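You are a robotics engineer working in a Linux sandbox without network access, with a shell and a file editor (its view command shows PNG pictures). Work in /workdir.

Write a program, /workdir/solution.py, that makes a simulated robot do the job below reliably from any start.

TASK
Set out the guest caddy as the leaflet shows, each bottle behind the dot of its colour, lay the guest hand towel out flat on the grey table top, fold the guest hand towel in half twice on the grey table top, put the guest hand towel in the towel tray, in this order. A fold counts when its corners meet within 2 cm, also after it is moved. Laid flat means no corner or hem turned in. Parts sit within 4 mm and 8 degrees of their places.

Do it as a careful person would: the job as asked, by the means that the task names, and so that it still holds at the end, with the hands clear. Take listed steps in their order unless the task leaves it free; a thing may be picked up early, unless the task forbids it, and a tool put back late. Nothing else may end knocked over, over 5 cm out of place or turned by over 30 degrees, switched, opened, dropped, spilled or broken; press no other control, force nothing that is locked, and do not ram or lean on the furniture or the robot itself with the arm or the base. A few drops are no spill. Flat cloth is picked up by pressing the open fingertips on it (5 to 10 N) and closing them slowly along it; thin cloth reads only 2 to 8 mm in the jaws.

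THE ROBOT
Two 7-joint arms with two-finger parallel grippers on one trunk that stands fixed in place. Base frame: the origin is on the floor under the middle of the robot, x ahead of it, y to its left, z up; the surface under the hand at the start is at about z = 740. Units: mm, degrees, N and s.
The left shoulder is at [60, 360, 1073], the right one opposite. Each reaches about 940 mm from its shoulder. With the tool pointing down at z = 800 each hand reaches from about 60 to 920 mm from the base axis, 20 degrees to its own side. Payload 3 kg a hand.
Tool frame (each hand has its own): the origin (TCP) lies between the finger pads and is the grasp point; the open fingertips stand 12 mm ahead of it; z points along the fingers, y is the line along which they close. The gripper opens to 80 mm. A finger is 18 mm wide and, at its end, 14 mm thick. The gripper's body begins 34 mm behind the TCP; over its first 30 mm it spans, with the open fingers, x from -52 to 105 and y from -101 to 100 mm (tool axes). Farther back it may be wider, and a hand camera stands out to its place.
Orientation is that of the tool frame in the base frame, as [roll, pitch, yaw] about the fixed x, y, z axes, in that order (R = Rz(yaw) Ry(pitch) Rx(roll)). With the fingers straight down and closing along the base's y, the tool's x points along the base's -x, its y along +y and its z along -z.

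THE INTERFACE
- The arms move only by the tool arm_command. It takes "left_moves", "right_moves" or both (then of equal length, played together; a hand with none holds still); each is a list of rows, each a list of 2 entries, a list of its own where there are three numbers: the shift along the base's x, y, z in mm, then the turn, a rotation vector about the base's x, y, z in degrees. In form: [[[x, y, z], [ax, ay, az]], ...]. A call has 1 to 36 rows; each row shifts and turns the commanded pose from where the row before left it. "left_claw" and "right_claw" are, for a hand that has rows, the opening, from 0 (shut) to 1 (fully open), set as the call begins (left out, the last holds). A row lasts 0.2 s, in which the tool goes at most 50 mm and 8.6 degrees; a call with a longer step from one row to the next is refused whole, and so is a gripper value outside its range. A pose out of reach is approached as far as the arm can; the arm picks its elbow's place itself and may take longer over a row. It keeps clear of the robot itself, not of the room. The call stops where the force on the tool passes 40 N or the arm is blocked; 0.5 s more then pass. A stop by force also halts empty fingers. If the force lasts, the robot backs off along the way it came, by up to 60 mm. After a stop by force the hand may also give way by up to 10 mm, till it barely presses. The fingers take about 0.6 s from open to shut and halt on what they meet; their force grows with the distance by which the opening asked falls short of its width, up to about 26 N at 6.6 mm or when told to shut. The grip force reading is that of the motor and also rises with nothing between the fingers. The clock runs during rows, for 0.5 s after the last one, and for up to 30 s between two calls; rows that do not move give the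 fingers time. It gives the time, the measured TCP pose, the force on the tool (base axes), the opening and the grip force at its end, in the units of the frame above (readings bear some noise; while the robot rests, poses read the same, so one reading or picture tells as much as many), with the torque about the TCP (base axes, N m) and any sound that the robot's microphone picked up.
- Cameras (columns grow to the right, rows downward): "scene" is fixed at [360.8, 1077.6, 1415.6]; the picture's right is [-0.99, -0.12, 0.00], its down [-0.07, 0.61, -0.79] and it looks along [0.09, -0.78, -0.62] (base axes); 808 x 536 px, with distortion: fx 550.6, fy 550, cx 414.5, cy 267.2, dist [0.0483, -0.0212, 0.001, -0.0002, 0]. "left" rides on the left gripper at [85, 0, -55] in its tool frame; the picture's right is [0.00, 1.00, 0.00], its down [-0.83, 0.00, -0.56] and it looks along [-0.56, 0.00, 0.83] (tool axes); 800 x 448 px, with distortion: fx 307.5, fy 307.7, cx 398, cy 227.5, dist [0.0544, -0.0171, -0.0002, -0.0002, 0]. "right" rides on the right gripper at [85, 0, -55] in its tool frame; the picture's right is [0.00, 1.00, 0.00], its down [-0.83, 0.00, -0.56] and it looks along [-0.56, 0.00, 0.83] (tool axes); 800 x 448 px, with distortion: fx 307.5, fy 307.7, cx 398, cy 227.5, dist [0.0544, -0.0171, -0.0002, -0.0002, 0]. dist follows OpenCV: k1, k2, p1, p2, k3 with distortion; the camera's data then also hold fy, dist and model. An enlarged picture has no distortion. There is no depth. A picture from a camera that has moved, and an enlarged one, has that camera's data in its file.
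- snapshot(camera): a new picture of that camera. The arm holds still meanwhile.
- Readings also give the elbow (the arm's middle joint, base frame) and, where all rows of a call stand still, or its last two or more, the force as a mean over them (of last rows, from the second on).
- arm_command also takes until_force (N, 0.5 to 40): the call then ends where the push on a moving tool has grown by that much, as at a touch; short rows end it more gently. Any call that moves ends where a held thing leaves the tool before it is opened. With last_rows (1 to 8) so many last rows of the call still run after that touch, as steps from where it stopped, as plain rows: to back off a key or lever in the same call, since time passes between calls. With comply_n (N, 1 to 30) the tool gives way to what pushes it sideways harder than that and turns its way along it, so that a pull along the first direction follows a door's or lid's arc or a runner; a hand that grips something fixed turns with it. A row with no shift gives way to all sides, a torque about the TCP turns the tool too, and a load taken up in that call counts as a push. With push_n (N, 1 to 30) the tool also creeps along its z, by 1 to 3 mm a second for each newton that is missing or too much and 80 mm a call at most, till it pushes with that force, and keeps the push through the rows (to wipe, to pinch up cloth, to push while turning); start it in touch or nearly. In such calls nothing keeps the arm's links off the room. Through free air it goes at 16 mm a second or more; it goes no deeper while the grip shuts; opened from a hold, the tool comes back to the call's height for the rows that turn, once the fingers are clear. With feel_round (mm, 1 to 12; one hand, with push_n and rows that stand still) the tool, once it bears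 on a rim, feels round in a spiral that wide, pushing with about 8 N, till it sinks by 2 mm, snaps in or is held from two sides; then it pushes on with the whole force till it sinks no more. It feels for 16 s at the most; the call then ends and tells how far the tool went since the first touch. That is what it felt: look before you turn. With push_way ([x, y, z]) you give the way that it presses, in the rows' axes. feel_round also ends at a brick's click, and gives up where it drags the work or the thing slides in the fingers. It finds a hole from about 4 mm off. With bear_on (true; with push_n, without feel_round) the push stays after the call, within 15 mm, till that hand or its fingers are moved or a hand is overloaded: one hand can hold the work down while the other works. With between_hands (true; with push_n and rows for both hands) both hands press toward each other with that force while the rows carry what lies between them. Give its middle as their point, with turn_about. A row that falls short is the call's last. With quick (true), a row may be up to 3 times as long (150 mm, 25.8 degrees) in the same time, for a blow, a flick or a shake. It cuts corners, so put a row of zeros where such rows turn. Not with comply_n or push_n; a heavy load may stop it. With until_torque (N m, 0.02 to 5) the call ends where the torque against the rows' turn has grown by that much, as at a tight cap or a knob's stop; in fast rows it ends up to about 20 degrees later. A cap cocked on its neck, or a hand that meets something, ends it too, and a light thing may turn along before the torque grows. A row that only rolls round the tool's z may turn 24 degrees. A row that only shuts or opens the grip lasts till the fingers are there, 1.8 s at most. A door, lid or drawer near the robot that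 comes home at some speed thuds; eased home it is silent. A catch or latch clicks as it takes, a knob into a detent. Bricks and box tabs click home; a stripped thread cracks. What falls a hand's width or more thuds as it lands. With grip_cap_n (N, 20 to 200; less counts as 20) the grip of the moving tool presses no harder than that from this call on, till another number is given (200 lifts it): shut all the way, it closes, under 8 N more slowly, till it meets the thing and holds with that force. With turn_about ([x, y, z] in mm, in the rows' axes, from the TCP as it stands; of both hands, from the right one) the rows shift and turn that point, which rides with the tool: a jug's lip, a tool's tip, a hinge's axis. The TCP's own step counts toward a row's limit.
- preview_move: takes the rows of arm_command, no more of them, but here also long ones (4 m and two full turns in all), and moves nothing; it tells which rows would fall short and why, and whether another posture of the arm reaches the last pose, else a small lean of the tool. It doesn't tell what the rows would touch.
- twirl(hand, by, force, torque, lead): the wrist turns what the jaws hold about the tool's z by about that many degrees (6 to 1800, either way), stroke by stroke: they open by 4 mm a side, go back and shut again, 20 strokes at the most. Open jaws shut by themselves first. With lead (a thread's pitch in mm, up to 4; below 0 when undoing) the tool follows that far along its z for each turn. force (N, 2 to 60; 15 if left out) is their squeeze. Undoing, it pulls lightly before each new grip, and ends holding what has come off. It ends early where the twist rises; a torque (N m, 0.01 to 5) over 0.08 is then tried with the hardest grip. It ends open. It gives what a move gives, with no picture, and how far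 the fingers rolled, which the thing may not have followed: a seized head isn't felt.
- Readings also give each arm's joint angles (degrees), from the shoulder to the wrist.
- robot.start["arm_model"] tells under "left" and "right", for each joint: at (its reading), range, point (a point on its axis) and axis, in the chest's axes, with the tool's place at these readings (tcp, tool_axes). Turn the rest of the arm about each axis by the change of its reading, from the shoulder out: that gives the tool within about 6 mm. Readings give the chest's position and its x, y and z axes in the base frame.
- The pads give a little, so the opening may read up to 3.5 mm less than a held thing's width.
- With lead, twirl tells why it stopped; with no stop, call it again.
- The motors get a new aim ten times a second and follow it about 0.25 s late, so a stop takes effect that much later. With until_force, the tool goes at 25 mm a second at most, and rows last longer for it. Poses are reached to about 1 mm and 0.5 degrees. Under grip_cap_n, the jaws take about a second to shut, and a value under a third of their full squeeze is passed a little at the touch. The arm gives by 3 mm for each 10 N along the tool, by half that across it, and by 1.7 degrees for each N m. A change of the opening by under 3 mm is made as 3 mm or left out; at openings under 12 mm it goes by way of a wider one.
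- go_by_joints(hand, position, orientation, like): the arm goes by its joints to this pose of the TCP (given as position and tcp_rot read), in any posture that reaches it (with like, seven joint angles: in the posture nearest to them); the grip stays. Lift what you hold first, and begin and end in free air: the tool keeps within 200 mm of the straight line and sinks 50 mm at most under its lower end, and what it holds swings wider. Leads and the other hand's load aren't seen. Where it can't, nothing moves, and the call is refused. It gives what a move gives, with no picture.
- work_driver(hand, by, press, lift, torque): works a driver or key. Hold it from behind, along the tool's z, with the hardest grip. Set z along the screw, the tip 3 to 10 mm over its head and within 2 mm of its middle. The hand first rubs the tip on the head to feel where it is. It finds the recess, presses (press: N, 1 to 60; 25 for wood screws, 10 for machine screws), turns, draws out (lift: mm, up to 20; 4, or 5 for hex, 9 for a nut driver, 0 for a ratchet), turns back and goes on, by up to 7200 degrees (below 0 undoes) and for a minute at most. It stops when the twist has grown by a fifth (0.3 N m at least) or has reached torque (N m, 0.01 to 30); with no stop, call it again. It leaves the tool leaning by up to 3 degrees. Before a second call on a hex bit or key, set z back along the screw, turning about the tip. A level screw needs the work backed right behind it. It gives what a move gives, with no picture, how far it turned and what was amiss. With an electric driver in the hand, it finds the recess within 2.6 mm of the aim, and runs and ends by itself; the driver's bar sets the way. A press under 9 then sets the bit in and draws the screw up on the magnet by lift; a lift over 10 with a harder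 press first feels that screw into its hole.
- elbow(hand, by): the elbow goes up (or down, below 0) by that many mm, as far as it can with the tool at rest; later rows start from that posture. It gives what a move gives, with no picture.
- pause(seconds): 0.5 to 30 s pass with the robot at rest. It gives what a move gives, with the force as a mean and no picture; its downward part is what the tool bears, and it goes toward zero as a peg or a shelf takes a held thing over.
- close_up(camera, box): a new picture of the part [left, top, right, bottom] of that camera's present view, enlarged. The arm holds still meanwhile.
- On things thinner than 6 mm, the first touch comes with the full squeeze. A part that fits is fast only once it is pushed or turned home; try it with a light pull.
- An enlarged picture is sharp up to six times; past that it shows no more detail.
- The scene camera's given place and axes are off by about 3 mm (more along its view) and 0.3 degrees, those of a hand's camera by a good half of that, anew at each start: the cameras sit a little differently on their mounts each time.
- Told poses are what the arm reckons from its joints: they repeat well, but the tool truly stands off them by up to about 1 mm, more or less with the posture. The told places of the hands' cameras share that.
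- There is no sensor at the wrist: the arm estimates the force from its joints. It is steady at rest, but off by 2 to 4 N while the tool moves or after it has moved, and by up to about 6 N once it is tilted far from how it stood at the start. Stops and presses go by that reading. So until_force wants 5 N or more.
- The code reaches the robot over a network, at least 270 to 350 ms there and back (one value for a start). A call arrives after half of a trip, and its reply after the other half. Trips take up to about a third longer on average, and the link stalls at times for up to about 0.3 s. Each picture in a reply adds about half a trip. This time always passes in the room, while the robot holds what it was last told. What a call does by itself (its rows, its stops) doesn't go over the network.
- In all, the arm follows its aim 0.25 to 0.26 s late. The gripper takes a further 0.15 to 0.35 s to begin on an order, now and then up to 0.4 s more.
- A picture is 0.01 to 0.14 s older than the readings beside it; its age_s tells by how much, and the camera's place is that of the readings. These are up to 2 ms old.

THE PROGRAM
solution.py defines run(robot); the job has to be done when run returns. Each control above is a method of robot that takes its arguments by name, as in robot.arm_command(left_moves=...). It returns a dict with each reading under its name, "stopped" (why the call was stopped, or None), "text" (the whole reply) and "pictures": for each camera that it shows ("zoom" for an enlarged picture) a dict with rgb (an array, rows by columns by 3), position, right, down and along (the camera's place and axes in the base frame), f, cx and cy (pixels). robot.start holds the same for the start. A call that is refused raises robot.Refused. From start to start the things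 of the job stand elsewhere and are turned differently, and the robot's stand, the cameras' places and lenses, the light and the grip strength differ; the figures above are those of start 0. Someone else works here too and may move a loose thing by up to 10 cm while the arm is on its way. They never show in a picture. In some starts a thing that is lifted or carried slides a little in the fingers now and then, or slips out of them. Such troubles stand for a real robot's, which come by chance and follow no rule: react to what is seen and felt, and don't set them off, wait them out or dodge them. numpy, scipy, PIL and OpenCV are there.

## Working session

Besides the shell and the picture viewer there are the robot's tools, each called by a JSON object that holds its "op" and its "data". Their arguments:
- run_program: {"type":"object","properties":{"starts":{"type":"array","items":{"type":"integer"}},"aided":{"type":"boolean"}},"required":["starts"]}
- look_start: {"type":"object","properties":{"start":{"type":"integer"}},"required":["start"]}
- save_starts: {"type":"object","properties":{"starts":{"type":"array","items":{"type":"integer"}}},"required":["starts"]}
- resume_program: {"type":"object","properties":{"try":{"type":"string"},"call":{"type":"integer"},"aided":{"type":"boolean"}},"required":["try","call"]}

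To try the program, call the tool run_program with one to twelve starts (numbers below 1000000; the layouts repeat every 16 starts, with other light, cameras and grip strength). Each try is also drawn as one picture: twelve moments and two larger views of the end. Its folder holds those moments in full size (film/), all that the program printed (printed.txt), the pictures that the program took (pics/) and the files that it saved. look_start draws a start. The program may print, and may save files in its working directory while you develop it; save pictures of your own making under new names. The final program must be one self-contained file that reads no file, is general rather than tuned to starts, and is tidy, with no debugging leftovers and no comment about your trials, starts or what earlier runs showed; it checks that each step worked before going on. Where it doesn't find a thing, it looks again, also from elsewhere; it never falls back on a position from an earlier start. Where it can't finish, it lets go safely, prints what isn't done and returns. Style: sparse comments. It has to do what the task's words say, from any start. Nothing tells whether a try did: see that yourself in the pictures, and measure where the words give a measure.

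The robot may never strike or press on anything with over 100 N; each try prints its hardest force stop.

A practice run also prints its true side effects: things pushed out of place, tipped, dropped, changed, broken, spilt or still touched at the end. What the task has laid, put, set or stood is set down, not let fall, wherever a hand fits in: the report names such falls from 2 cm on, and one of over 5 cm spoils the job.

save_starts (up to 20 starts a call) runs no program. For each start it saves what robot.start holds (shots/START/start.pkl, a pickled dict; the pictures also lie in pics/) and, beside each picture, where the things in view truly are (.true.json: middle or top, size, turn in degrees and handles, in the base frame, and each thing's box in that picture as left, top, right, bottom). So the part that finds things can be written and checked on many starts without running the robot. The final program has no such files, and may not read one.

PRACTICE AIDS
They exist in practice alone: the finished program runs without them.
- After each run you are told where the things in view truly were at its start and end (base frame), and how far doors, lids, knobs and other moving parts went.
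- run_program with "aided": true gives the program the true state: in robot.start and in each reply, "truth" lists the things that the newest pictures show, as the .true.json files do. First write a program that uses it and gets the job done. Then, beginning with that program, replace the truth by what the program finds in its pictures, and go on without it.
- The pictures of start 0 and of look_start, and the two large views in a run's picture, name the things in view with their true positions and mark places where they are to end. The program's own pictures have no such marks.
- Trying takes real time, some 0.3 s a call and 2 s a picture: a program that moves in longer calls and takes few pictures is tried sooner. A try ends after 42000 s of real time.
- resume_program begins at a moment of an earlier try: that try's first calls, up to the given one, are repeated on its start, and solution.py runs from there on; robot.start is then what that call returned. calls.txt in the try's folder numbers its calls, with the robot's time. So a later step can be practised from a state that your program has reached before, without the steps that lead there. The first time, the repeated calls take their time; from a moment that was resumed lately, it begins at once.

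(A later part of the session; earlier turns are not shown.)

```bash
cd /workdir; cat src/a_base.py
```

```text
"""Sets out the guest caddy, then lays out, folds and puts away the guest hand towel.

A pose is [x, y, z, yaw, lean x, lean y]: the tool points down, is turned by yaw (at 0 its camera
is on the robot's side), and its fingers then lean toward (lean x, lean y) by that many degrees.
"""
import copy
import itertools
import math
from collections import namedtuple

import cv2
import numpy as np
from scipy.spatial import cKDTree
from scipy.spatial.transform import Rotation

TABLE = 740.0
HANDS = ("left", "right")
SIDE = {"left": 1, "right": -1}
OTHER = {"left": "right", "right": "left"}
SHOULDER = {"left": np.array([60.0, 360, 1073]), "right": np.array([60.0, -360, 1073])}
CAMERA_AT = np.array([85.0, 0, -55])
FINGERTIP = 12.0
DOWNWARD = np.diag([-1.0, 1, -1])
STILL = [[0, 0, 0], [0, 0, 0]]
norm = np.linalg.norm


class GiveUp(Exception):
    """A step can't be finished."""


# ---------------------------------------------------------------- geometry

def vec(*parts):
    return np.hstack(parts).astype(float)


def unit(v):
    return v / np.maximum(norm(v, axis=-1, keepdims=True), 1e-9)


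def heading(v):
    return math.degrees(math.atan2(v[1], v[0]))


def way(angle):
    angle = np.radians(angle)
    return np.stack([np.cos(angle), np.sin(angle)], -1)


def left_of(v):
    return np.stack([-v[..., 1], v[..., 0]], -1)


def wrap(angle, middle=0.0, span=360.0):
    return (angle - middle + span / 2) % span - span / 2 + middle


def turn(x=0.0, y=0.0, z=0.0):
    return cv2.Rodrigues(np.radians(vec(x, y, z)))[0]


def rigid(rotation, origin):
    frame = np.eye(4)
    frame[:3, :3], frame[:3, 3] = rotation, origin
    return frame


def upright(xy, z=TABLE, yaw=0.0):
    return rigid(turn(z=yaw), vec(xy[:2], z))


def stands(frame):
    return frame[2, 2] > 0.7


def carry(frame, points):
    return np.asarray(points) @ frame[:3, :3].T + frame[:3, 3]


def at_height(xy, z):
    xy = np.asarray(xy, float)
    return np.concatenate([xy, np.full(xy.shape[:-1] + (1,), float(z))], -1)


def axes(pose):
    return turn(pose[5], -pose[4]) @ turn(z=pose[3]) @ DOWNWARD


def frame_of(pose):
    return rigid(axes(pose), pose[:3])


def azimuth(hand, xy):
    return heading(xy[:2] - SHOULDER[hand][:2])


def easy_yaw(hand, xy, yaw, span=360.0):
    """The equivalent yaw nearest to the middle of the last joint's range."""
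    return wrap(yaw, azimuth(hand, xy) - 45 * SIDE[hand], span)


def pose_of(hand, frame):
    z = frame[:3, 2]
    lean = unit(z[:2]) * math.degrees(math.atan2(norm(z[:2]), -z[2]))
    yaw = heading((turn(lean[1], -lean[0]).T @ frame[:3, :3] @ DOWNWARD)[:, 0])
    return vec(frame[:3, 3], easy_yaw(hand, frame[:3, 3], yaw), lean)


def moved(pose, xy=(0, 0), z=0.0):
    return pose + vec(xy, z, 0, 0, 0)


def tips_at(xy, z, yaw=0.0, lean=(0, 0)):
    pose = vec(xy, z, yaw, lean)
    pose[:3] -= FINGERTIP * axes(pose)[:, 2]
    return pose


def stretch(hand, pose):
    """Distance from the shoulder to the wrist."""
    z = axes(pose)[:, 2]
    d = SHOULDER[hand] - (pose[:3] - 207 * z)
    along = d @ z
    return math.hypot(along, math.sqrt(max(d @ d - along ** 2, 0)) - 88)


def strain(hand, pose):
    """0 for an easy pose, more toward the arm's limits, infinite beyond them."""
    length = stretch(hand, pose)
    twist = abs(pose[3] - azimuth(hand, pose) + 45 * SIDE[hand])
    if not 222 < length < 686 or twist > 155:
        return math.inf
    return 0.5 * max(0, 270 - length, length - 640) + 0.3 * max(0, twist - 110)


# ---------------------------------------------------------------- obstacles

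class Block:
    """An upright prism on the table: a rectangle, grown by a radius."""

    def __init__(self, middle, top, half=(0, 0), yaw=0.0, radius=0.0):
        self.middle, self.top, self.half, self.radius = vec(middle[:2]), top, vec(half), radius
        self.axes = turn(z=yaw)[:2, :2]

    def beside(self, xy):
        q = np.abs((xy - self.middle) @ self.axes) - self.half
        return norm(np.maximum(q, 0), axis=-1) + np.minimum(q.max(-1), 0) - self.radius

    def distance(self, points, far=40.0):
        points = points[points[:, 2] < self.top + far]
        if not len(points):
            return far
        side, above = self.beside(points[:, :2]), points[:, 2] - self.top
        outside = np.hypot(np.maximum(side, 0), np.maximum(above, 0))
        return (outside + np.minimum(np.maximum(side, above), 0)).min()


class Heap(Block):
    """Discs round these spots."""

    def __init__(self, spots, top, radius):
        super().__init__((0, 0), top, radius=radius)
        self.spots = cKDTree(spots)

    def beside(self, xy):
        return self.spots.query(xy)[0] - self.radius


def lattice(*spans, step=14.0):
    lines = [np.linspace(a, b, math.ceil(abs(b - a) / step) + 1) for a, b in spans]
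    return np.stack(np.meshgrid(*lines, indexing="ij"), -1).reshape(-1, len(spans))


PALM = np.vstack([
    lattice((-20, 20), (-101, 101), (-34, -34)),
    lattice((-24, 24), (-101, 101), (-60, -60), step=24),
    lattice((-32, 32), (-101, 101), (-95, -95), step=32),
    lattice((-52, -28), (-35, 35), (-85, -45), step=24),
    lattice((45, 106), (-21, 21), (-80, -40), step=21),
    *[at_height(r * way(np.arange(0, 360, 30)), z) for r, z in ((50, -105), (55, -150), (62, -200), (62, -250))],
])


def fingers(gap):
    one = np.vstack([lattice((-9, 9), (gap / 2, gap / 2 + thick), (z, z), step=9)
                     for z, thick in ((12, 14), (-5, 15), (-18, 21), (-30, 26))])
    return np.vstack([one, one * (1, -1, 1)])


def crowding(pose, gap, blocks, gripped=(), room=12.0):
    """0 where the hand has room, more as it nears things, infinite where it would touch."""
    frame = frame_of(pose)
    palm, tips = carry(frame, PALM), carry(frame, fingers(gap))
    if palm[:, 2].min() < TABLE + 4 or tips[:, 2].min() < TABLE + 0.5:
        return math.inf
    whole = np.vstack([palm, tips])
    gaps = np.array([b.distance(whole) for b in blocks] + [b.distance(palm) + 6 for b in gripped] + [room])
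    return math.inf if gaps.min() < 0.5 else float(np.sum(np.maximum(room - gaps, 0) ** 2) * 40 / room ** 2)


# ---------------------------------------------------------------- arms

class Arms:
    def __init__(self, robot):
        self.robot, self.now = robot, robot.start

    def frame(self, hand):
        rotation = Rotation.from_euler("xyz", self.now[hand + "_tcp_rot"], degrees=True)
        return rigid(rotation.as_matrix(), self.now[hand + "_position"])

    def pose(self, hand):
        return pose_of(hand, self.frame(hand))

    def gap(self, hand):
        return self.now[hand + "_finger_gap"]

    def rows(self, paths, step, swing):
        """Rows that take each hand through its list of poses, all hands in time."""
        paths = {hand: [self.pose(hand), *path] for hand, path in paths.items()}
        rows = {hand: [] for hand in paths}
        for legs in zip(*[zip(path, path[1:]) for path in paths.values()]):
            count = max(math.ceil(max(norm((b - a)[:3]) / step, (abs(b[3] - a[3]) + norm((b - a)[4:])) / swing, 1))
                        for a, b in legs)
            for hand, (a, b) in zip(paths, legs):
                poses = np.linspace(a, b, count + 1)
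                for p, q in zip(poses, poses[1:]):
                    spin = Rotation.from_matrix(axes(q) @ axes(p).T).as_rotvec(degrees=True)
                    rows[hand].append([(q - p)[:3].tolist(), spin.tolist()])
        return rows

    def command(self, rows, gap=None, **options):
        for hand, moves in rows.items():
            options[hand + "_moves"] = moves
            if gap is not None:
                options[hand + "_claw"] = min(gap, 80) / 80
        self.now = self.robot.arm_command(**options)
        return not self.now["stopped"]

    def hold(self, hands, rows=1, gap=None, **options):
        return self.command({hand: [STILL] * rows for hand in hands}, gap, **options)

    def follow(self, paths, step=48.0, gap=None, **options):
        """True if the hands went all the way."""
        rows = self.rows(paths, step, 8.4)
        for i in range(0, max(map(len, rows.values())), 36):
            if not self.command({hand: moves[i:i + 36] for hand, moves in rows.items()}, gap, **options):
                return False
        if self.lag(paths) > 2.5 and not options:
            self.hold(paths)
        return self.lag(paths) < 8

    def lag(self, paths):
        return max(norm((self.pose(hand) - path[-1])[:3]) for hand, path in paths.items())

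    def move(self, hand, *poses, **options):
        return self.follow({hand: poses}, **options)

    def settle(self, hand, pose):
        for _ in range(3):
            error = self.pose(hand) - pose
            if norm(error[:3]) < 0.4 and norm(error[3:]) < 0.4:
                break
            self.move(hand, pose, pose)

    def route(self, hand, start, goal, height):
        """Up, round the shoulder at no less than that height, and down."""
        first, last = start.copy(), goal.copy()
        first[2], last[2] = max(start[2], height), max(goal[2], height)
        shoulder = SHOULDER[hand][:2]
        path = []
        for share in np.linspace(0, 1, math.ceil(norm((last - first)[:2]) / 140) + 1)[1:]:
            pose = first + share * (last - first)
            radius = np.interp(share, (0, 1), [norm(p[:2] - shoulder) for p in (first, last)])
            angle = np.interp(share, (0, 1), [azimuth(hand, p) for p in (first, last)])
            pose[:2] = shoulder + radius * way(angle)
            path.append(pose)
        return [first] * bool(first[2] > start[2] + 1) + path + [goal] * bool(last[2] > goal[2] or not path)

    def travel(self, hand, goal, height=890.0, **options):
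        if self.move(hand, *self.route(hand, self.pose(hand), goal, height), **options):
            return True
        return not self.now["stopped"] and min(self.pose(hand)[2], goal[2]) >= height and self.by_joints(hand, goal)

    def by_joints(self, hand, goal, **options):
        turns = Rotation.from_matrix(axes(goal)).as_euler("xyz", degrees=True)
        try:
            self.now = self.robot.go_by_joints(hand=hand, position=goal[:3].tolist(), orientation=turns.tolist(), **options)
        except self.robot.Refused:
            return False
        return self.lag({hand: [goal]}) < 8

    def routes(self, goals, height):
        paths = {hand: self.route(hand, self.pose(hand), goal, height) for hand, goal in goals.items()}
        return {hand: path + path[-1:] * (max(map(len, paths.values())) - len(path)) for hand, path in paths.items()}

    def can_follow(self, paths):
        rows = self.rows(paths, 400, 60)
        try:
            reply = self.robot.preview_move(**{hand + "_moves": moves for hand, moves in rows.items()})
        except self.robot.Refused:
            return False
        return "every row is in reach" in reply["text"]
```

```bash
cd /workdir; cat src/g_towel.py
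```

```text
# ---------------------------------------------------------------- holding cloth

# The inner finger pins the cloth so deep from its edge. The outer one stands lower by the rise, on the table, and
# pushes the edge up against it. What ends up in the jaws falls flat again when they open.
Pinch = namedtuple("Pinch", "layers depth gap rise press from_side in_jaws")
SINGLE, DOUBLE, PACKET = Pinch(1, 34, 43, 3.6, 2.5, 14, 35), Pinch(2, 46, 55, 6.3, 4, 20, 46), Pinch(4, 52, 64, 14, 4, 0, 40)
AHEAD = vec(1, 0)


def together(*steps):
    return {hand: [step[hand] for step in steps] for hand in steps[0]}


def raised(poses, z):
    return {hand: moved(pose, z=z) for hand, pose in poses.items()}


def tips_of(pose):
    return carry(frame_of(pose), (0, 0, FINGERTIP))


def wrist_gap(poses):
    wrists, tips = (np.subtract(*[carry(frame_of(pose), (0, 0, z)) for pose in poses.values()]) for z in (-207, 0))
    return min(norm(wrists) - 30 * abs(tips[0]) / norm(tips), norm(tips) + 110)


def elbow_room(poses):
    """0 where two hands have room beside each other, infinite where they would meet."""
    gap = wrist_gap(poses) if len(poses) > 1 else math.inf
    return max(0, 256 - gap) if gap > 205 else math.inf


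def eased(poses, line=None):
    """The same fingertips, with the hands leaning as far as their reach needs: along the line, if one is given."""
    choices = []
    for hand, pose in poses.items():
        tips, best = tips_of(pose), []
        sideways = left_of(way(pose[3]))
        for toward in (sideways, way(azimuth(hand, tips))) if line is None else (line,):
            options = [(angle, tips_at(tips[:2], tips[2], pose[3], pose[4:] + angle * toward)) for angle in range(-68, 69, 4)]
            best.append(min(((min(strain(hand, p), 100 + abs(stretch(hand, p) - 450)) + 0.35 * abs(angle), p)
                             for angle, p in options), key=cost_of))
        choices.append(best)
    options = [(sum(cost for cost, _ in choice), dict(zip(poses, (pose for _, pose in choice))))
               for choice in itertools.product(*choices)]
    return min(options, key=lambda option: option[0] + min(elbow_room(option[1]), 200))[1]


def cost_of(option):
    return option[0]


def deeper(pinch, misses):
    more = 4 * min(misses, 2)
    return pinch._replace(depth=pinch.depth + more, gap=pinch.gap + more, in_jaws=pinch.in_jaws + 0.7 * more)


def facing(corners):
    """For each hand, the way along the hem toward the other."""
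    return {hand: unit(corners[OTHER[hand]] - corners[hand]) for hand in corners}


def across(corners, toward):
    normal = left_of(facing(corners)["left"])
    return normal * np.sign(normal @ toward)


def midway(corners):
    return np.mean(list(corners.values()), 0)


def on_hem(hand, spot, along, inward, z, pitch=0.0, roll=0.0):
    """Fingers astride a line along the hem, with the camera outward."""
    return tips_at(spot, z, easy_yaw(hand, spot, heading(along)), pitch * along + roll * inward)


def pinching(hand, corner, along, inward, pinch, pitch):
    """The outer finger just clears the table."""
    spot = corner + pinch.from_side * along + (pinch.depth - pinch.gap / 2) * inward
    z = TABLE + 1 + 0.65 * pinch.rise + 0.157 * abs(pitch)
    return on_hem(hand, spot, along, inward, z, pitch, math.degrees(pinch.rise / (pinch.gap + 6)))


def inward_of(pose):
    closing = left_of(way(pose[3]))
    return closing * np.sign(closing @ pose[4:])


def respaced(corners, span):
    """Corners so far apart; of two that lie one behind the other, the far one stays."""
    along, excess = facing(corners), norm(np.subtract(*corners.values())) - span
    return {hand: corner + along[hand] * excess * (1 + along[hand][0]) / 2 for hand, corner in corners.items()}


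def abreast(hands, half, middle, z, onward=AHEAD):
    """Poses that hold a hem so high, square to the way onward."""
    return eased({hand: tips_at(middle + half * SIDE[hand] * left_of(onward), TABLE + z, heading(onward) - 90 * SIDE[hand])
                  for hand in hands})


def swing(start, goal):
    """Steps from one hold to another in which the hands turn round their middle, and rise early."""
    ends = [{hand: tips_of(pose) for hand, pose in poses.items()} for poses in (start, goal)]
    steps = []
    for share in (0.25, 0.5, 0.75):
        step, middle = {}, np.average([midway(end) for end in ends], 0, (1 - share, share))
        for hand in start:
            first, last = (end[hand][:2] - midway(end)[:2] for end in ends)
            angle = heading(last) + (1 - share) * wrap(heading(first) - heading(last))
            xy = middle[:2] + np.interp(share, (0, 1), (norm(first), norm(last))) * way(angle)
            z = np.interp(math.sqrt(share), (0, 1), [end[hand][2] for end in ends])
            step[hand] = tips_at(xy, z, np.interp(share, (0, 1), (start[hand][3], goal[hand][3])))
        steps.append(eased(step))
    return steps + [goal]


def trailing(hands, half, origin, onward, length):
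    """Steps from where the towel hangs free to where its held hem lies at the origin, and the rest onward from it."""
    path = [(length + 44, length + 14)] * 5 + [(length + 4, length - 16), (0.815 * length, 0.85 * length),
                                                (0.45 * length, 0.44 * length), (60, 48), (SINGLE.in_jaws, 10)]
    return [abreast(hands, half, origin + far * onward, z, onward) for far, z in path]


def level_quad(near, depth):
    return near + np.array([(depth, -0.5), (depth, 0.5), (0, 0.5), (0, -0.5)]) * (1, WIDTH)


# ---------------------------------------------------------------- the towel

Stroke = namedtuple("Stroke", "cost starts targets pitches picks drops")
SHAPES = ((LENGTH, WIDTH, 16), (207, WIDTH, 24), (207, 153, 24))
# In the second fold the upper layer takes the shorter way round, so the first one sets it aside by half the gain.
SET_ASIDE = 10.0


class Towel:
    def __init__(self, bench):
        self.bench, self.arms, self.eyes = bench, bench.arms, bench.eyes
        self.where = bench.caddy[:2, 3] + (-70, 380)
        self.near = self.far = self.sideways = None
        self.misses = self.slides = 0
        self.hint = [], 0

    # ---- seeing

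    def look(self, layers=1):
        """The whole outline, from above."""
        best = None
        for distance, shift in ((540, 0), (540, 0), (620, 0), (620, 250), (620, -250)):
            view = self.bench.look_at(self.where + (0, shift), distance - 50 * layers)
            self.bench.spot_tray([view])
            outline = Outline(view, layers)
            if outline.area:
                best, self.where = outline, outline.middle
                if outline.seen.mean() > (0.995 if distance < 600 else 0.9):
                    break
        if best is None:
            raise GiveUp("the towel isn't found")
        return best

    def sight(self, corners, outward, layers, within):
        """Each hand's camera finds its corner anew; None if one doesn't."""
        along, found = facing(corners), {}
        for hand, corner in corners.items():
            outline = Outline(self.eyes.look(hand), layers)
            found[hand] = outline.square_corner(corner, heading(outward - along[hand]), within)
        return None if any(corner is None for corner in found.values()) else found

    # ---- planning

    def stroke(self, starts, targets, pinch, blocks):
        """The best lean of each hand along the hem for taking these corners to those."""
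        onward, rated = unit(midway(targets) - midway(starts)), {}
        for hand in HANDS:
            along, ahead, rated[hand] = facing(starts)[hand], facing(targets)[hand], []
            for pitch in range(-30, 31, 6):
                poses = [pinching(hand, starts[hand], along, across(starts, onward), pinch, pitch),
                         on_hem(hand, targets[hand] + pinch.from_side * ahead - pinch.in_jaws * onward, ahead, onward,
                                TABLE + 6 + 12 * pinch.layers, pitch)]
                cost = sum(strain(hand, pose) for pose in poses) + 0.3 * abs(pitch) + 0.4 * max(0, 24 * along[0] - pitch) * (along[0] > 0.7)
                if cost < math.inf:
                    rated[hand].append((cost + sum(crowding(pose, pinch.gap, blocks) for pose in poses), pitch, *poses))
        options = [Stroke(math.inf, starts, targets, None, None, None)]
        for pair in itertools.product(*rated.values()):
            costs, pitches, picks, drops = (dict(zip(HANDS, values)) for values in zip(*pair))
            options.append(Stroke(sum(costs.values()) + elbow_room(picks), starts, targets, pitches, picks, drops))
        return min(options, key=cost_of)

    def first_strokes(self, quad, far, blocks):
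        targets = {hand: far + (0, WIDTH / 2 * SIDE[hand]) for hand in HANDS}
        return [self.stroke({"left": quad[2], "right": quad[3]}, targets, SINGLE, blocks)]

    def second_strokes(self, quad, sideways, blocks):
        order = (0, 1) if sideways > 0 else (1, 0)
        return sorted((self.stroke(*({far: quad[a], OTHER[far]: quad[3 - a]} for a in order), DOUBLE, blocks)
                       for far in HANDS), key=cost_of)

    def choose_site(self):
        """Where the near hem is to lie when the towel is spread, where the far one when it is folded,
        and toward which side the second fold goes."""
        blocks, edge, rated = self.bench.blocks(), self.bench.edge, []
        area = lattice((0, LENGTH), (-WIDTH / 2, WIDTH / 2), step=12)
        area = area[np.abs((area - (LENGTH / 2, 0)) / (LENGTH, WIDTH)).max(1) > 0.49]
        for near in lattice((edge + 12, edge + 132), self.bench.caddy[1, 3] + (270, 550), step=8):
            clear = min(block.beside(area + near).min() for block in blocks)
            folded = min(norm(near + (9, 135 * SIDE[hand]) - SHOULDER[hand][:2]) for hand in HANDS)
            far = max(norm(near + (LENGTH, 135 * SIDE[hand]) - SHOULDER[hand][:2]) for hand in HANDS)
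            rated.append((max(0, 40 - clear) ** 2 / 12 + max(0, edge + 34 - near[0]) ** 2 / 8
                          + max(0, 325 - folded) ** 2 / 25 + max(0, far - 790) ** 2 / 400, near))
        for _, self.near in sorted(rated, key=cost_of)[:40]:
            if self.first_strokes(level_quad(self.near, LENGTH), self.near + (280, 0), blocks)[0].cost < math.inf:
                break
        rated = []
        for shift, sideways in itertools.product(lattice((200, 320), (-40, 40), step=40), (1, -1)):
            far = self.near + shift
            first = self.first_strokes(level_quad(self.near, LENGTH), far, blocks)[0]
            second = self.second_strokes(level_quad(far - (207, 0), 207), sideways, blocks)[0]
            rated.append((first.cost + second.cost + 0.3 * abs(shift[1]) + 0.03 * abs(far[0] - 600) - 4 * sideways, far, sideways))
        _, self.far, self.sideways = min(rated, key=cost_of)

    def grips(self, hand, corner, sense, pinch, blocks):
        """(cost, pose) for the ways to pinch the hem that leaves a corner anticlockwise (1) or clockwise (-1)."""
        along = way(heading(corner.inward) - sense * corner.angle / 2)
        at = corner.at + along * np.clip(pinch.depth / math.tan(math.radians(min(corner.angle, 90))), 0, 16)
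        found = []
        for pitch in range(-36, 37, 6):
            pose = pinching(hand, at, along, sense * left_of(along), pinch, pitch)
            cost = strain(hand, pose) + 0.3 * abs(pitch) if tips_of(pose)[0] > self.bench.edge + 8 else math.inf
            if cost < math.inf and (crowded := crowding(pose, pinch.gap, blocks)) < 15:
                found.append((cost + crowded, pose))
        return found

    def hem_grips(self, first, second, pinch):
        """Poses of both hands for pinching the ends of a hem, the best first, then some with more room between them."""
        blocks, found = self.bench.blocks(), []
        for hand in HANDS:
            turning = abs(wrap(heading((first.at - second.at) * SIDE[hand]) - 90))
            pairs = itertools.product(self.grips(hand, first, 1, pinch, blocks), self.grips(OTHER[hand], second, -1, pinch, blocks))
            options = [(a + b + elbow_room({hand: p, OTHER[hand]: q}) + turning / 4, {hand: p, OTHER[hand]: q})
                       for (a, p), (b, q) in pairs if turning < 135]
            while options:
                found.append(min(options, key=cost_of))
                options = [option for option in options if wrist_gap(option[1]) > wrist_gap(found[-1][1]) + 35]
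        return [poses for cost, poses in sorted(found, key=cost_of)[:5] if cost < 170]

    def plain_grip(self, outline, wanted):
        """A pose for pinching a pleat out of the cloth, well inside the outline and near the wanted spot."""
        blocks, rated = self.bench.blocks(), []
        spots = lattice(*zip(outline.points.min(0), outline.points.max(0)), step=15)
        spots = sorted(spots, key=lambda spot: norm(spot - wanted) - 4 * min(outline.inside(spot), 40))
        tray = Block(self.bench.tray[:3, 3], TABLE + 35, (131, 96), heading(self.bench.tray[:, 0]))
        for rank, spot in enumerate(spots[:60]):
            in_tray = tray.beside(spot) < -40
            for hand, yaw in itertools.product(HANDS, (0, 45, 90, 135)):
                pose = tips_at(spot, TABLE + 6 + 32 * in_tray, easy_yaw(hand, spot, yaw, 180))
                pose = eased({hand: pose}, way(yaw))[hand]
                cost = strain(hand, pose) + 0.3 * norm(pose[4:]) + rank if spot[0] > self.bench.edge + 45 else math.inf
                if cost < math.inf:
                    rated.append((cost + crowding(pose, 60, blocks), {hand: pose}))
            if rated and min(rated, key=cost_of)[0] < rank + 15:
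                break
        return next((poses for cost, poses in sorted(rated, key=cost_of)[:6] if cost < math.inf and self.hover(poses)), None)

    # ---- handling

    def hover(self, poses, *later):
        """Brings the hands over these poses, if they can go on from there through the later ones."""
        for aside in (set(HANDS) - set(poses), HANDS):
            for hand in aside:
                self.bench.park(hand)
            paths = self.arms.routes(eased(raised(poses, 95)), self.bench.headroom())
            if self.arms.can_follow({hand: paths[hand] + [step[hand] for step in (poses, *later)] for hand in poses}):
                return self.arms.follow(paths, gap=80)
        return False

    def pinch(self, poses, pinch):
        arms, inward = self.arms, {hand: inward_of(pose) for hand, pose in poses.items()}
        arms.follow(together(eased(raised(poses, 65)), *[raised(poses, 42)] * 3), gap=pinch.gap)
        arms.follow(together(raised(poses, 12 + 5 * pinch.layers)), 8, until_force=8)
        if all(arms.pose(hand)[2] < poses[hand][2] + 19 + 5 * pinch.layers for hand in poses):
            arms.follow(together(*[raised(poses, -1 - pinch.press)] * 3), 7, grip_cap_n=20)
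            self.squeeze(inward, pinch)
        self.misses = 0 if self.holds(poses) else self.misses + 1
        return not self.misses or self.release(poses, pinch.gap)

    def squeeze(self, inward, pinch):
        """Closes by steps, while the hands follow so that the inner fingers stay where they are."""
        gaps = (pinch.gap, 0.72 * pinch.gap, 0.46 * pinch.gap, 0)
        for wide, narrow in zip(gaps, gaps[1:]):
            shift = (wide - max(narrow, 3 * pinch.layers)) / 4
            self.arms.command({hand: [[[*(shift * way), 0], [0, 0, 0]]] * 2 + [STILL] for hand, way in inward.items()}, narrow)
        self.arms.command({hand: [[[0, 0, pinch.press + 3], [0, 0, 0]]] + [STILL] * 2 for hand in inward}, 0)

    def pleat(self, poses):
        """Feels down onto the cloth and pinches it."""
        self.arms.hold(poses, gap=60)
        self.arms.follow({hand: [np.append(pose[:2], [TABLE + 8, *pose[3:]])] for hand, pose in poses.items()}, 5, until_force=6)
        self.arms.hold(poses, 4, push_n=7)
        self.arms.hold(poses, 6, gap=0, push_n=7, grip_cap_n=20)
        return self.holds(poses) or self.release(poses)

    def holds(self, hands):
        return all(1.2 < self.arms.gap(hand) < 27 for hand in hands)

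    def held(self, hands):
        return {hand: self.arms.pose(hand) for hand in hands}

    def carry(self, *steps, step=25):
        paths = together(*steps)
        self.arms.follow(paths, step)
        return not self.arms.now["stopped"] and self.arms.lag(paths) < 25 and self.holds(paths)

    def release(self, hands, gap=50):
        self.arms.hold(hands, 3, gap=max(gap, *(self.arms.gap(hand) + 8 for hand in hands)))
        poses = self.held(hands)
        self.arms.follow(together(raised(poses, 25), eased(raised(poses, 100))), 25)
        return False

    def diagonal(self, hand):
        onward = unit(vec(LENGTH, 200))
        return trailing([hand], 0, self.near + (15, -100), onward, 440)

    def put_down(self):
        """After a slip, whatever is still held is trailed down toward the robot."""
        hands = [hand for hand in HANDS if self.holds([hand])]
        if hands and self.arms.pose(hands[0])[2] > TABLE + 70:
            hand = hands[0]
            self.bench.park(OTHER[hand])
            self.carry(*[step for step in self.diagonal(hand)[4:] if step[hand][2] < self.arms.pose(hand)[2] + 30])
        self.where = self.near + (180, 0)
        return self.release(hands[:1] or HANDS)

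    def draw_taut(self, half):
        """Parts the hands till the hem between them pulls; gives half their distance."""
        self.arms.follow(together(abreast(HANDS, 190, self.near + (150, 0), 280)), 2, until_force=6)
        return max(half, np.subtract(*[tips_of(self.arms.pose(hand)) for hand in HANDS])[1] / 2 - 2)

    def ways_down(self, half):
        """A long hem is laid along one side of the site."""
        if half > 155:
            for side in (1, -1) if self.near[1] > -60 else (-1, 1):
                yield trailing(HANDS, half - 4, self.near + (LENGTH / 2, side * WIDTH / 2), vec(0, -side), WIDTH)
        yield trailing(HANDS, min(half, 150), self.near, AHEAD, LENGTH)

    def lay(self, poses):
        """Lifts the pinched towel till it hangs, and trails it down onto the site."""
        lifted = eased(raised(poses, 50))
        half = np.clip(norm(np.subtract(*map(tips_of, poses.values()))) / 2 - 8, 110, 122)
        if not self.carry(lifted, *swing(lifted, abreast(HANDS, half, self.near + (150, 0), 280)), step=35):
            return self.put_down()
        for steps in self.ways_down(self.draw_taut(half)):
            up = swing(self.held(HANDS), steps[0])
            if self.arms.can_follow(together(*up, *steps[5:])):
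                break
        if not (self.carry(*up, step=35) and self.carry(*steps[1:])):
            return self.put_down()
        self.hint = [tips_of(pose)[:2] for pose in steps[-1].values()], 2
        self.where = self.near + (LENGTH / 2, 0)
        return self.release(HANDS)

    def shake_out(self, outline):
        """Lets the towel hang from one pleat, and trails it down."""
        poses = self.plain_grip(outline, outline.points[np.argmax(outline.points @ (1, self.sideways))])
        if not poses:
            raise GiveUp("the towel is out of reach")
        if self.pleat(poses):
            (hand, pose), = self.held(poses).items()
            lifted, steps = eased({hand: moved(pose, z=250)}), self.diagonal(hand)
            if not (self.carry(lifted, *swing(lifted, steps[0]), step=35) and self.carry(*steps[1:])):
                return self.put_down()
            self.where = self.near + (180, 0)
            self.release(poses)

    def drag(self, outline, spot, shift):
        """Draws the cloth near the spot over the table."""
        poses = self.plain_grip(outline, spot)
        if poses and self.pleat(poses):
            lifted = raised(self.held(poses), 12)
            self.carry(lifted, eased({hand: moved(pose, shift) for hand, pose in lifted.items()}), step=15)
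            self.release(poses, 70)
        return poses is not None

    def draw_in(self, outline, first, second):
        """Draws a hem that can't be pinched to where both hands have room at it."""
        blocks, ends, shifts = self.bench.blocks(), np.array([first.at, second.at]), lattice((-160, 160), (-160, 160), step=20)
        places, body = ends + shifts[:, None], outline.points[::10] + shifts[:, None] / 2
        room, clear = (np.min([block.beside(points) for block in blocks], (0, 2)) for points in (places, body))
        outside = places - places.clip((max(self.bench.edge + 50, 385), -270), (700, 270))
        shift = shifts[np.argmin(norm(shifts, axis=1) + 3 * norm(outside, axis=2).sum(1)
                                 + 4 * (70 - room).clip(0) + 4 * (10 - clear).clip(0))]
        self.hint = ends + shift, -2.5
        spot = ends.mean(0) + 65 * left_of(unit(second.at - first.at))
        return norm(shift) > 0 and self.drag(outline, spot, shift + 30 * unit(shift))

    def spread(self, outline):
        """One round toward a flat towel: it is laid by the likeliest hem."""
        (spots, weight), self.hint = self.hint, ([], 0)

        def doubt(hem):
            return hem[0] + weight * all(any(norm(end.at - spot) < 60 for spot in spots) for end in hem[1:])

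        pinch, hems = deeper(SINGLE, self.misses), sorted(outline.hems(), key=doubt)[:8]
        if any(outline.is_rectangle(*shape) or outline.is_rectangle(*shape[1::-1], shape[2]) for shape in SHAPES[1:]):
            hems = []
        for hem in hems:
            if doubt(hem) > doubt(hems[0]) + (0.7 if outline.area < 0.55 else 2.5) and self.slides < 2:
                self.slides += 1
                if self.draw_in(outline, *hems[0][1:]):
                    return
            for poses in self.hem_grips(*hem[1:], pinch):
                if self.misses < 4 and self.hover(poses):
                    self.slides, self.hint = 0, ([end.at for end in hem[1:]], -1 * (self.misses < 2))
                    return self.pinch(poses, pinch) and self.lay(poses)
        self.misses = self.slides = 0
        self.shake_out(outline)

    def take_hem(self, stroke, pinch):
        """Looks at two corners again from above them, and pinches them; gives the distance between them."""
        inward = across(stroke.starts, midway(stroke.targets) - midway(stroke.starts))
        corners = self.sight(stroke.starts, -inward, pinch.layers, 30)
        if not corners:
            return None
        poses = {hand: pinching(hand, corners[hand], facing(corners)[hand], inward, pinch, stroke.pitches[hand]) for hand in HANDS}
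        if not self.pinch(poses, pinch):
            return None
        if min(map(self.arms.gap, HANDS)) < 1.5 * pinch.layers + 1.9:
            self.misses += 1
            return self.release(HANDS, pinch.gap)
        return norm(np.subtract(*corners.values()))

    def fold(self, strokes, pinch, length, aside):
        """Carries a hem over onto the opposite one. In the first fold the whole towel is drawn along to the far end of
        the site on the way."""
        pinch = deeper(pinch, self.misses)
        stroke = next((s for s in strokes if s.cost < math.inf and self.hover(s.picks, s.drops)), None)
        span = stroke and self.take_hem(stroke, pinch)
        if not span:
            return False
        targets = stroke.targets
        onward = across(targets, midway(targets) - midway(stroke.starts))
        flap, low = length / 2 - pinch.in_jaws, TABLE + 6 + 12 * pinch.layers

        def over(back, z):
            corners, along = respaced(targets, span - 2), facing(targets)
            poses = {hand: on_hem(hand, corners[hand] + aside + pinch.from_side * along[hand] - back * onward, along[hand],
                                  onward, z, stroke.pitches[hand]) for hand in HANDS}
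            return eased(poses, onward) if z > low + 30 else poses

        def arc(along, up):
            return over(length / 2 - along * flap, low + up * flap)

        peel = [{hand: moved(pose, 15 * onward, 40) for hand, pose in self.held(HANDS).items()}]
        peel += [over(306, TABLE + 195), over(246, TABLE + 234)] if pinch.layers == 1 else [arc(-0.55, 0.65)]
        for steps, within in ((peel + [arc(-0.05, 0.92)], 70), (None, 25)):
            if not self.carry(*(steps or (arc(0.4, 0.8), arc(0.64, 0.5), arc(0.82, 0.25)))):
                return self.put_down()
            targets = self.sight(targets, onward, pinch.layers, within) or targets
            onward = across(targets, onward)
        if not self.carry(arc(0.95, 0.06), arc(1, 0), arc(1, 0), step=15):
            return self.put_down()
        self.release(HANDS, pinch.gap + 6)
        self.where = midway(targets) - length / 4 * onward
        return self.align(targets, onward, stroke.pitches, 2 * pinch.layers, aside)

    def gauge(self, hand, target, normals, layers):
        """Along the two normals: how far the top layer's corner, and how far the outermost, lie beyond the lowest's."""
        view = self.eyes.look(hand)
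        top = top_corner(view, target, normals, layers)
        outer = Outline(view, layers).square_corner(target, heading(normals.sum(0)), 50)
        if top is None or outer is None:
            return None
        top, outer = normals @ (top - target) + (3, 0), normals @ (outer - target) + (1, -1)
        lowest = np.where(outer > top + 6, outer, np.minimum(outer, 0)) if layers == 2 else vec(-SET_ASIDE, min(outer[1], 0))
        return top - lowest, outer - lowest, target + top @ normals

    def align(self, targets, onward, pitches, layers, aside):
        """Looks whether the corners meet, and strokes the top layer into place where they don't."""
        along = facing(targets)
        hands = [hand for hand in HANDS if along[hand][0] < 0.7]
        movers = [hand for hand in HANDS if hand in hands or onward[1] * SIDE[hand] > 0]

        def at(hand, corner, back, z):
            return on_hem(hand, corner + 22 * along[hand] - back * onward, along[hand], onward, z, pitches[hand])

        for strokes_left in range(3, -1, -1):
            self.arms.follow(together(eased({hand: at(hand, targets[hand], -55, TABLE + 135) for hand in movers})), gap=80)
            worst, starts, shifts = 0, {}, {}
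            for hand in hands:
                normals = np.array([onward, -along[hand]])
                seen = self.gauge(hand, targets[hand], normals, layers)
                if seen is None:
                    return False
                worst = max(worst, norm(np.ptp([seen[0], seen[1], (0, 0)], axis=0)))
                shift = aside + (-2 if layers == 2 else 2) * onward - seen[0] @ normals
                if norm(shift) > 6:
                    starts[hand], shifts[hand] = at(hand, seen[2], 26, TABLE + LAYER * layers + 0.157 * abs(pitches[hand])), shift
            if not shifts or not strokes_left:
                return worst < 22
            self.smooth(starts, shifts, layers)

    def smooth(self, starts, shifts, layers):
        ends = {hand: moved(pose, shifts[hand]) for hand, pose in starts.items()}
        self.arms.follow(together(raised(starts, 70), raised(starts, 25)), gap=14)
        self.arms.follow(together(raised(starts, -layers), raised(starts, -layers), *[raised(ends, -layers)] * 3, raised(ends, 14)), 7)
        self.arms.follow(together(raised(ends, 80)))

    def first_fold(self, quad):
        return self.fold(self.first_strokes(quad, self.far, self.bench.blocks()), SINGLE, LENGTH, vec(0, SET_ASIDE * self.sideways))

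    def second_fold(self, quad):
        return self.fold(self.second_strokes(quad, self.sideways, self.bench.blocks()), DOUBLE, WIDTH, vec(0, 0))

    def packet_grip(self, first, second):
        """A pose for pinching the packet in the middle of the side that runs anticlockwise between these corners."""
        along, middle = unit(second - first), (first + second) / 2
        hand = min(HANDS, key=lambda hand: max(norm(spot - SHOULDER[hand][:2]) for spot in (middle, self.bench.tray[:2, 3] + (70, 0))))
        blocks, rated = self.bench.blocks(), []
        for sense, pitch in itertools.product((1, -1), range(-30, 31, 6)):
            pose = pinching(hand, middle, sense * along, left_of(along), PACKET, pitch)
            rated.append((strain(hand, pose) + 0.5 * abs(pitch) + crowding(pose, PACKET.gap, blocks)
                          + 0.05 * abs(pose[3] - azimuth(hand, pose) + 45 * SIDE[hand]), {hand: pose}))
        return min(rated, key=cost_of)[1]

    def trail(self, start, length, middle, onward, floor, flipped):
        (hand, pose), = start.items()
        inward, hanging = inward_of(pose), length - PACKET.in_jaws
        yaw = easy_yaw(hand, middle, pose[3] + heading(onward) - heading(inward if flipped else -inward))

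        def over(along, z):
            return eased({hand: tips_at(middle + along * onward, floor + z, yaw)}, onward)

        end = length / 2 - PACKET.in_jaws + 12
        lift = [eased({hand: moved(pose, back * hanging * inward, up * hanging + 35)}) for back, up in ((0.1, 0), (0.42, 0.5), (0.78, 0.9), (0.82, 1.2))]
        down = [over(end - 30 - back * hanging, 28 + up * hanging) for back, up in ((1, 1.25), (0.97, 0.88), (0.72, 0.65), (0.3, 0.3), (0.06, 0.08))]
        if not (self.carry(*lift, down[0]) and self.arms.hold([hand], 3) and self.carry(*down[1:], over(end, 28))):
            return self.put_down()
        self.release([hand], 56)
        self.where = middle
        return True
```

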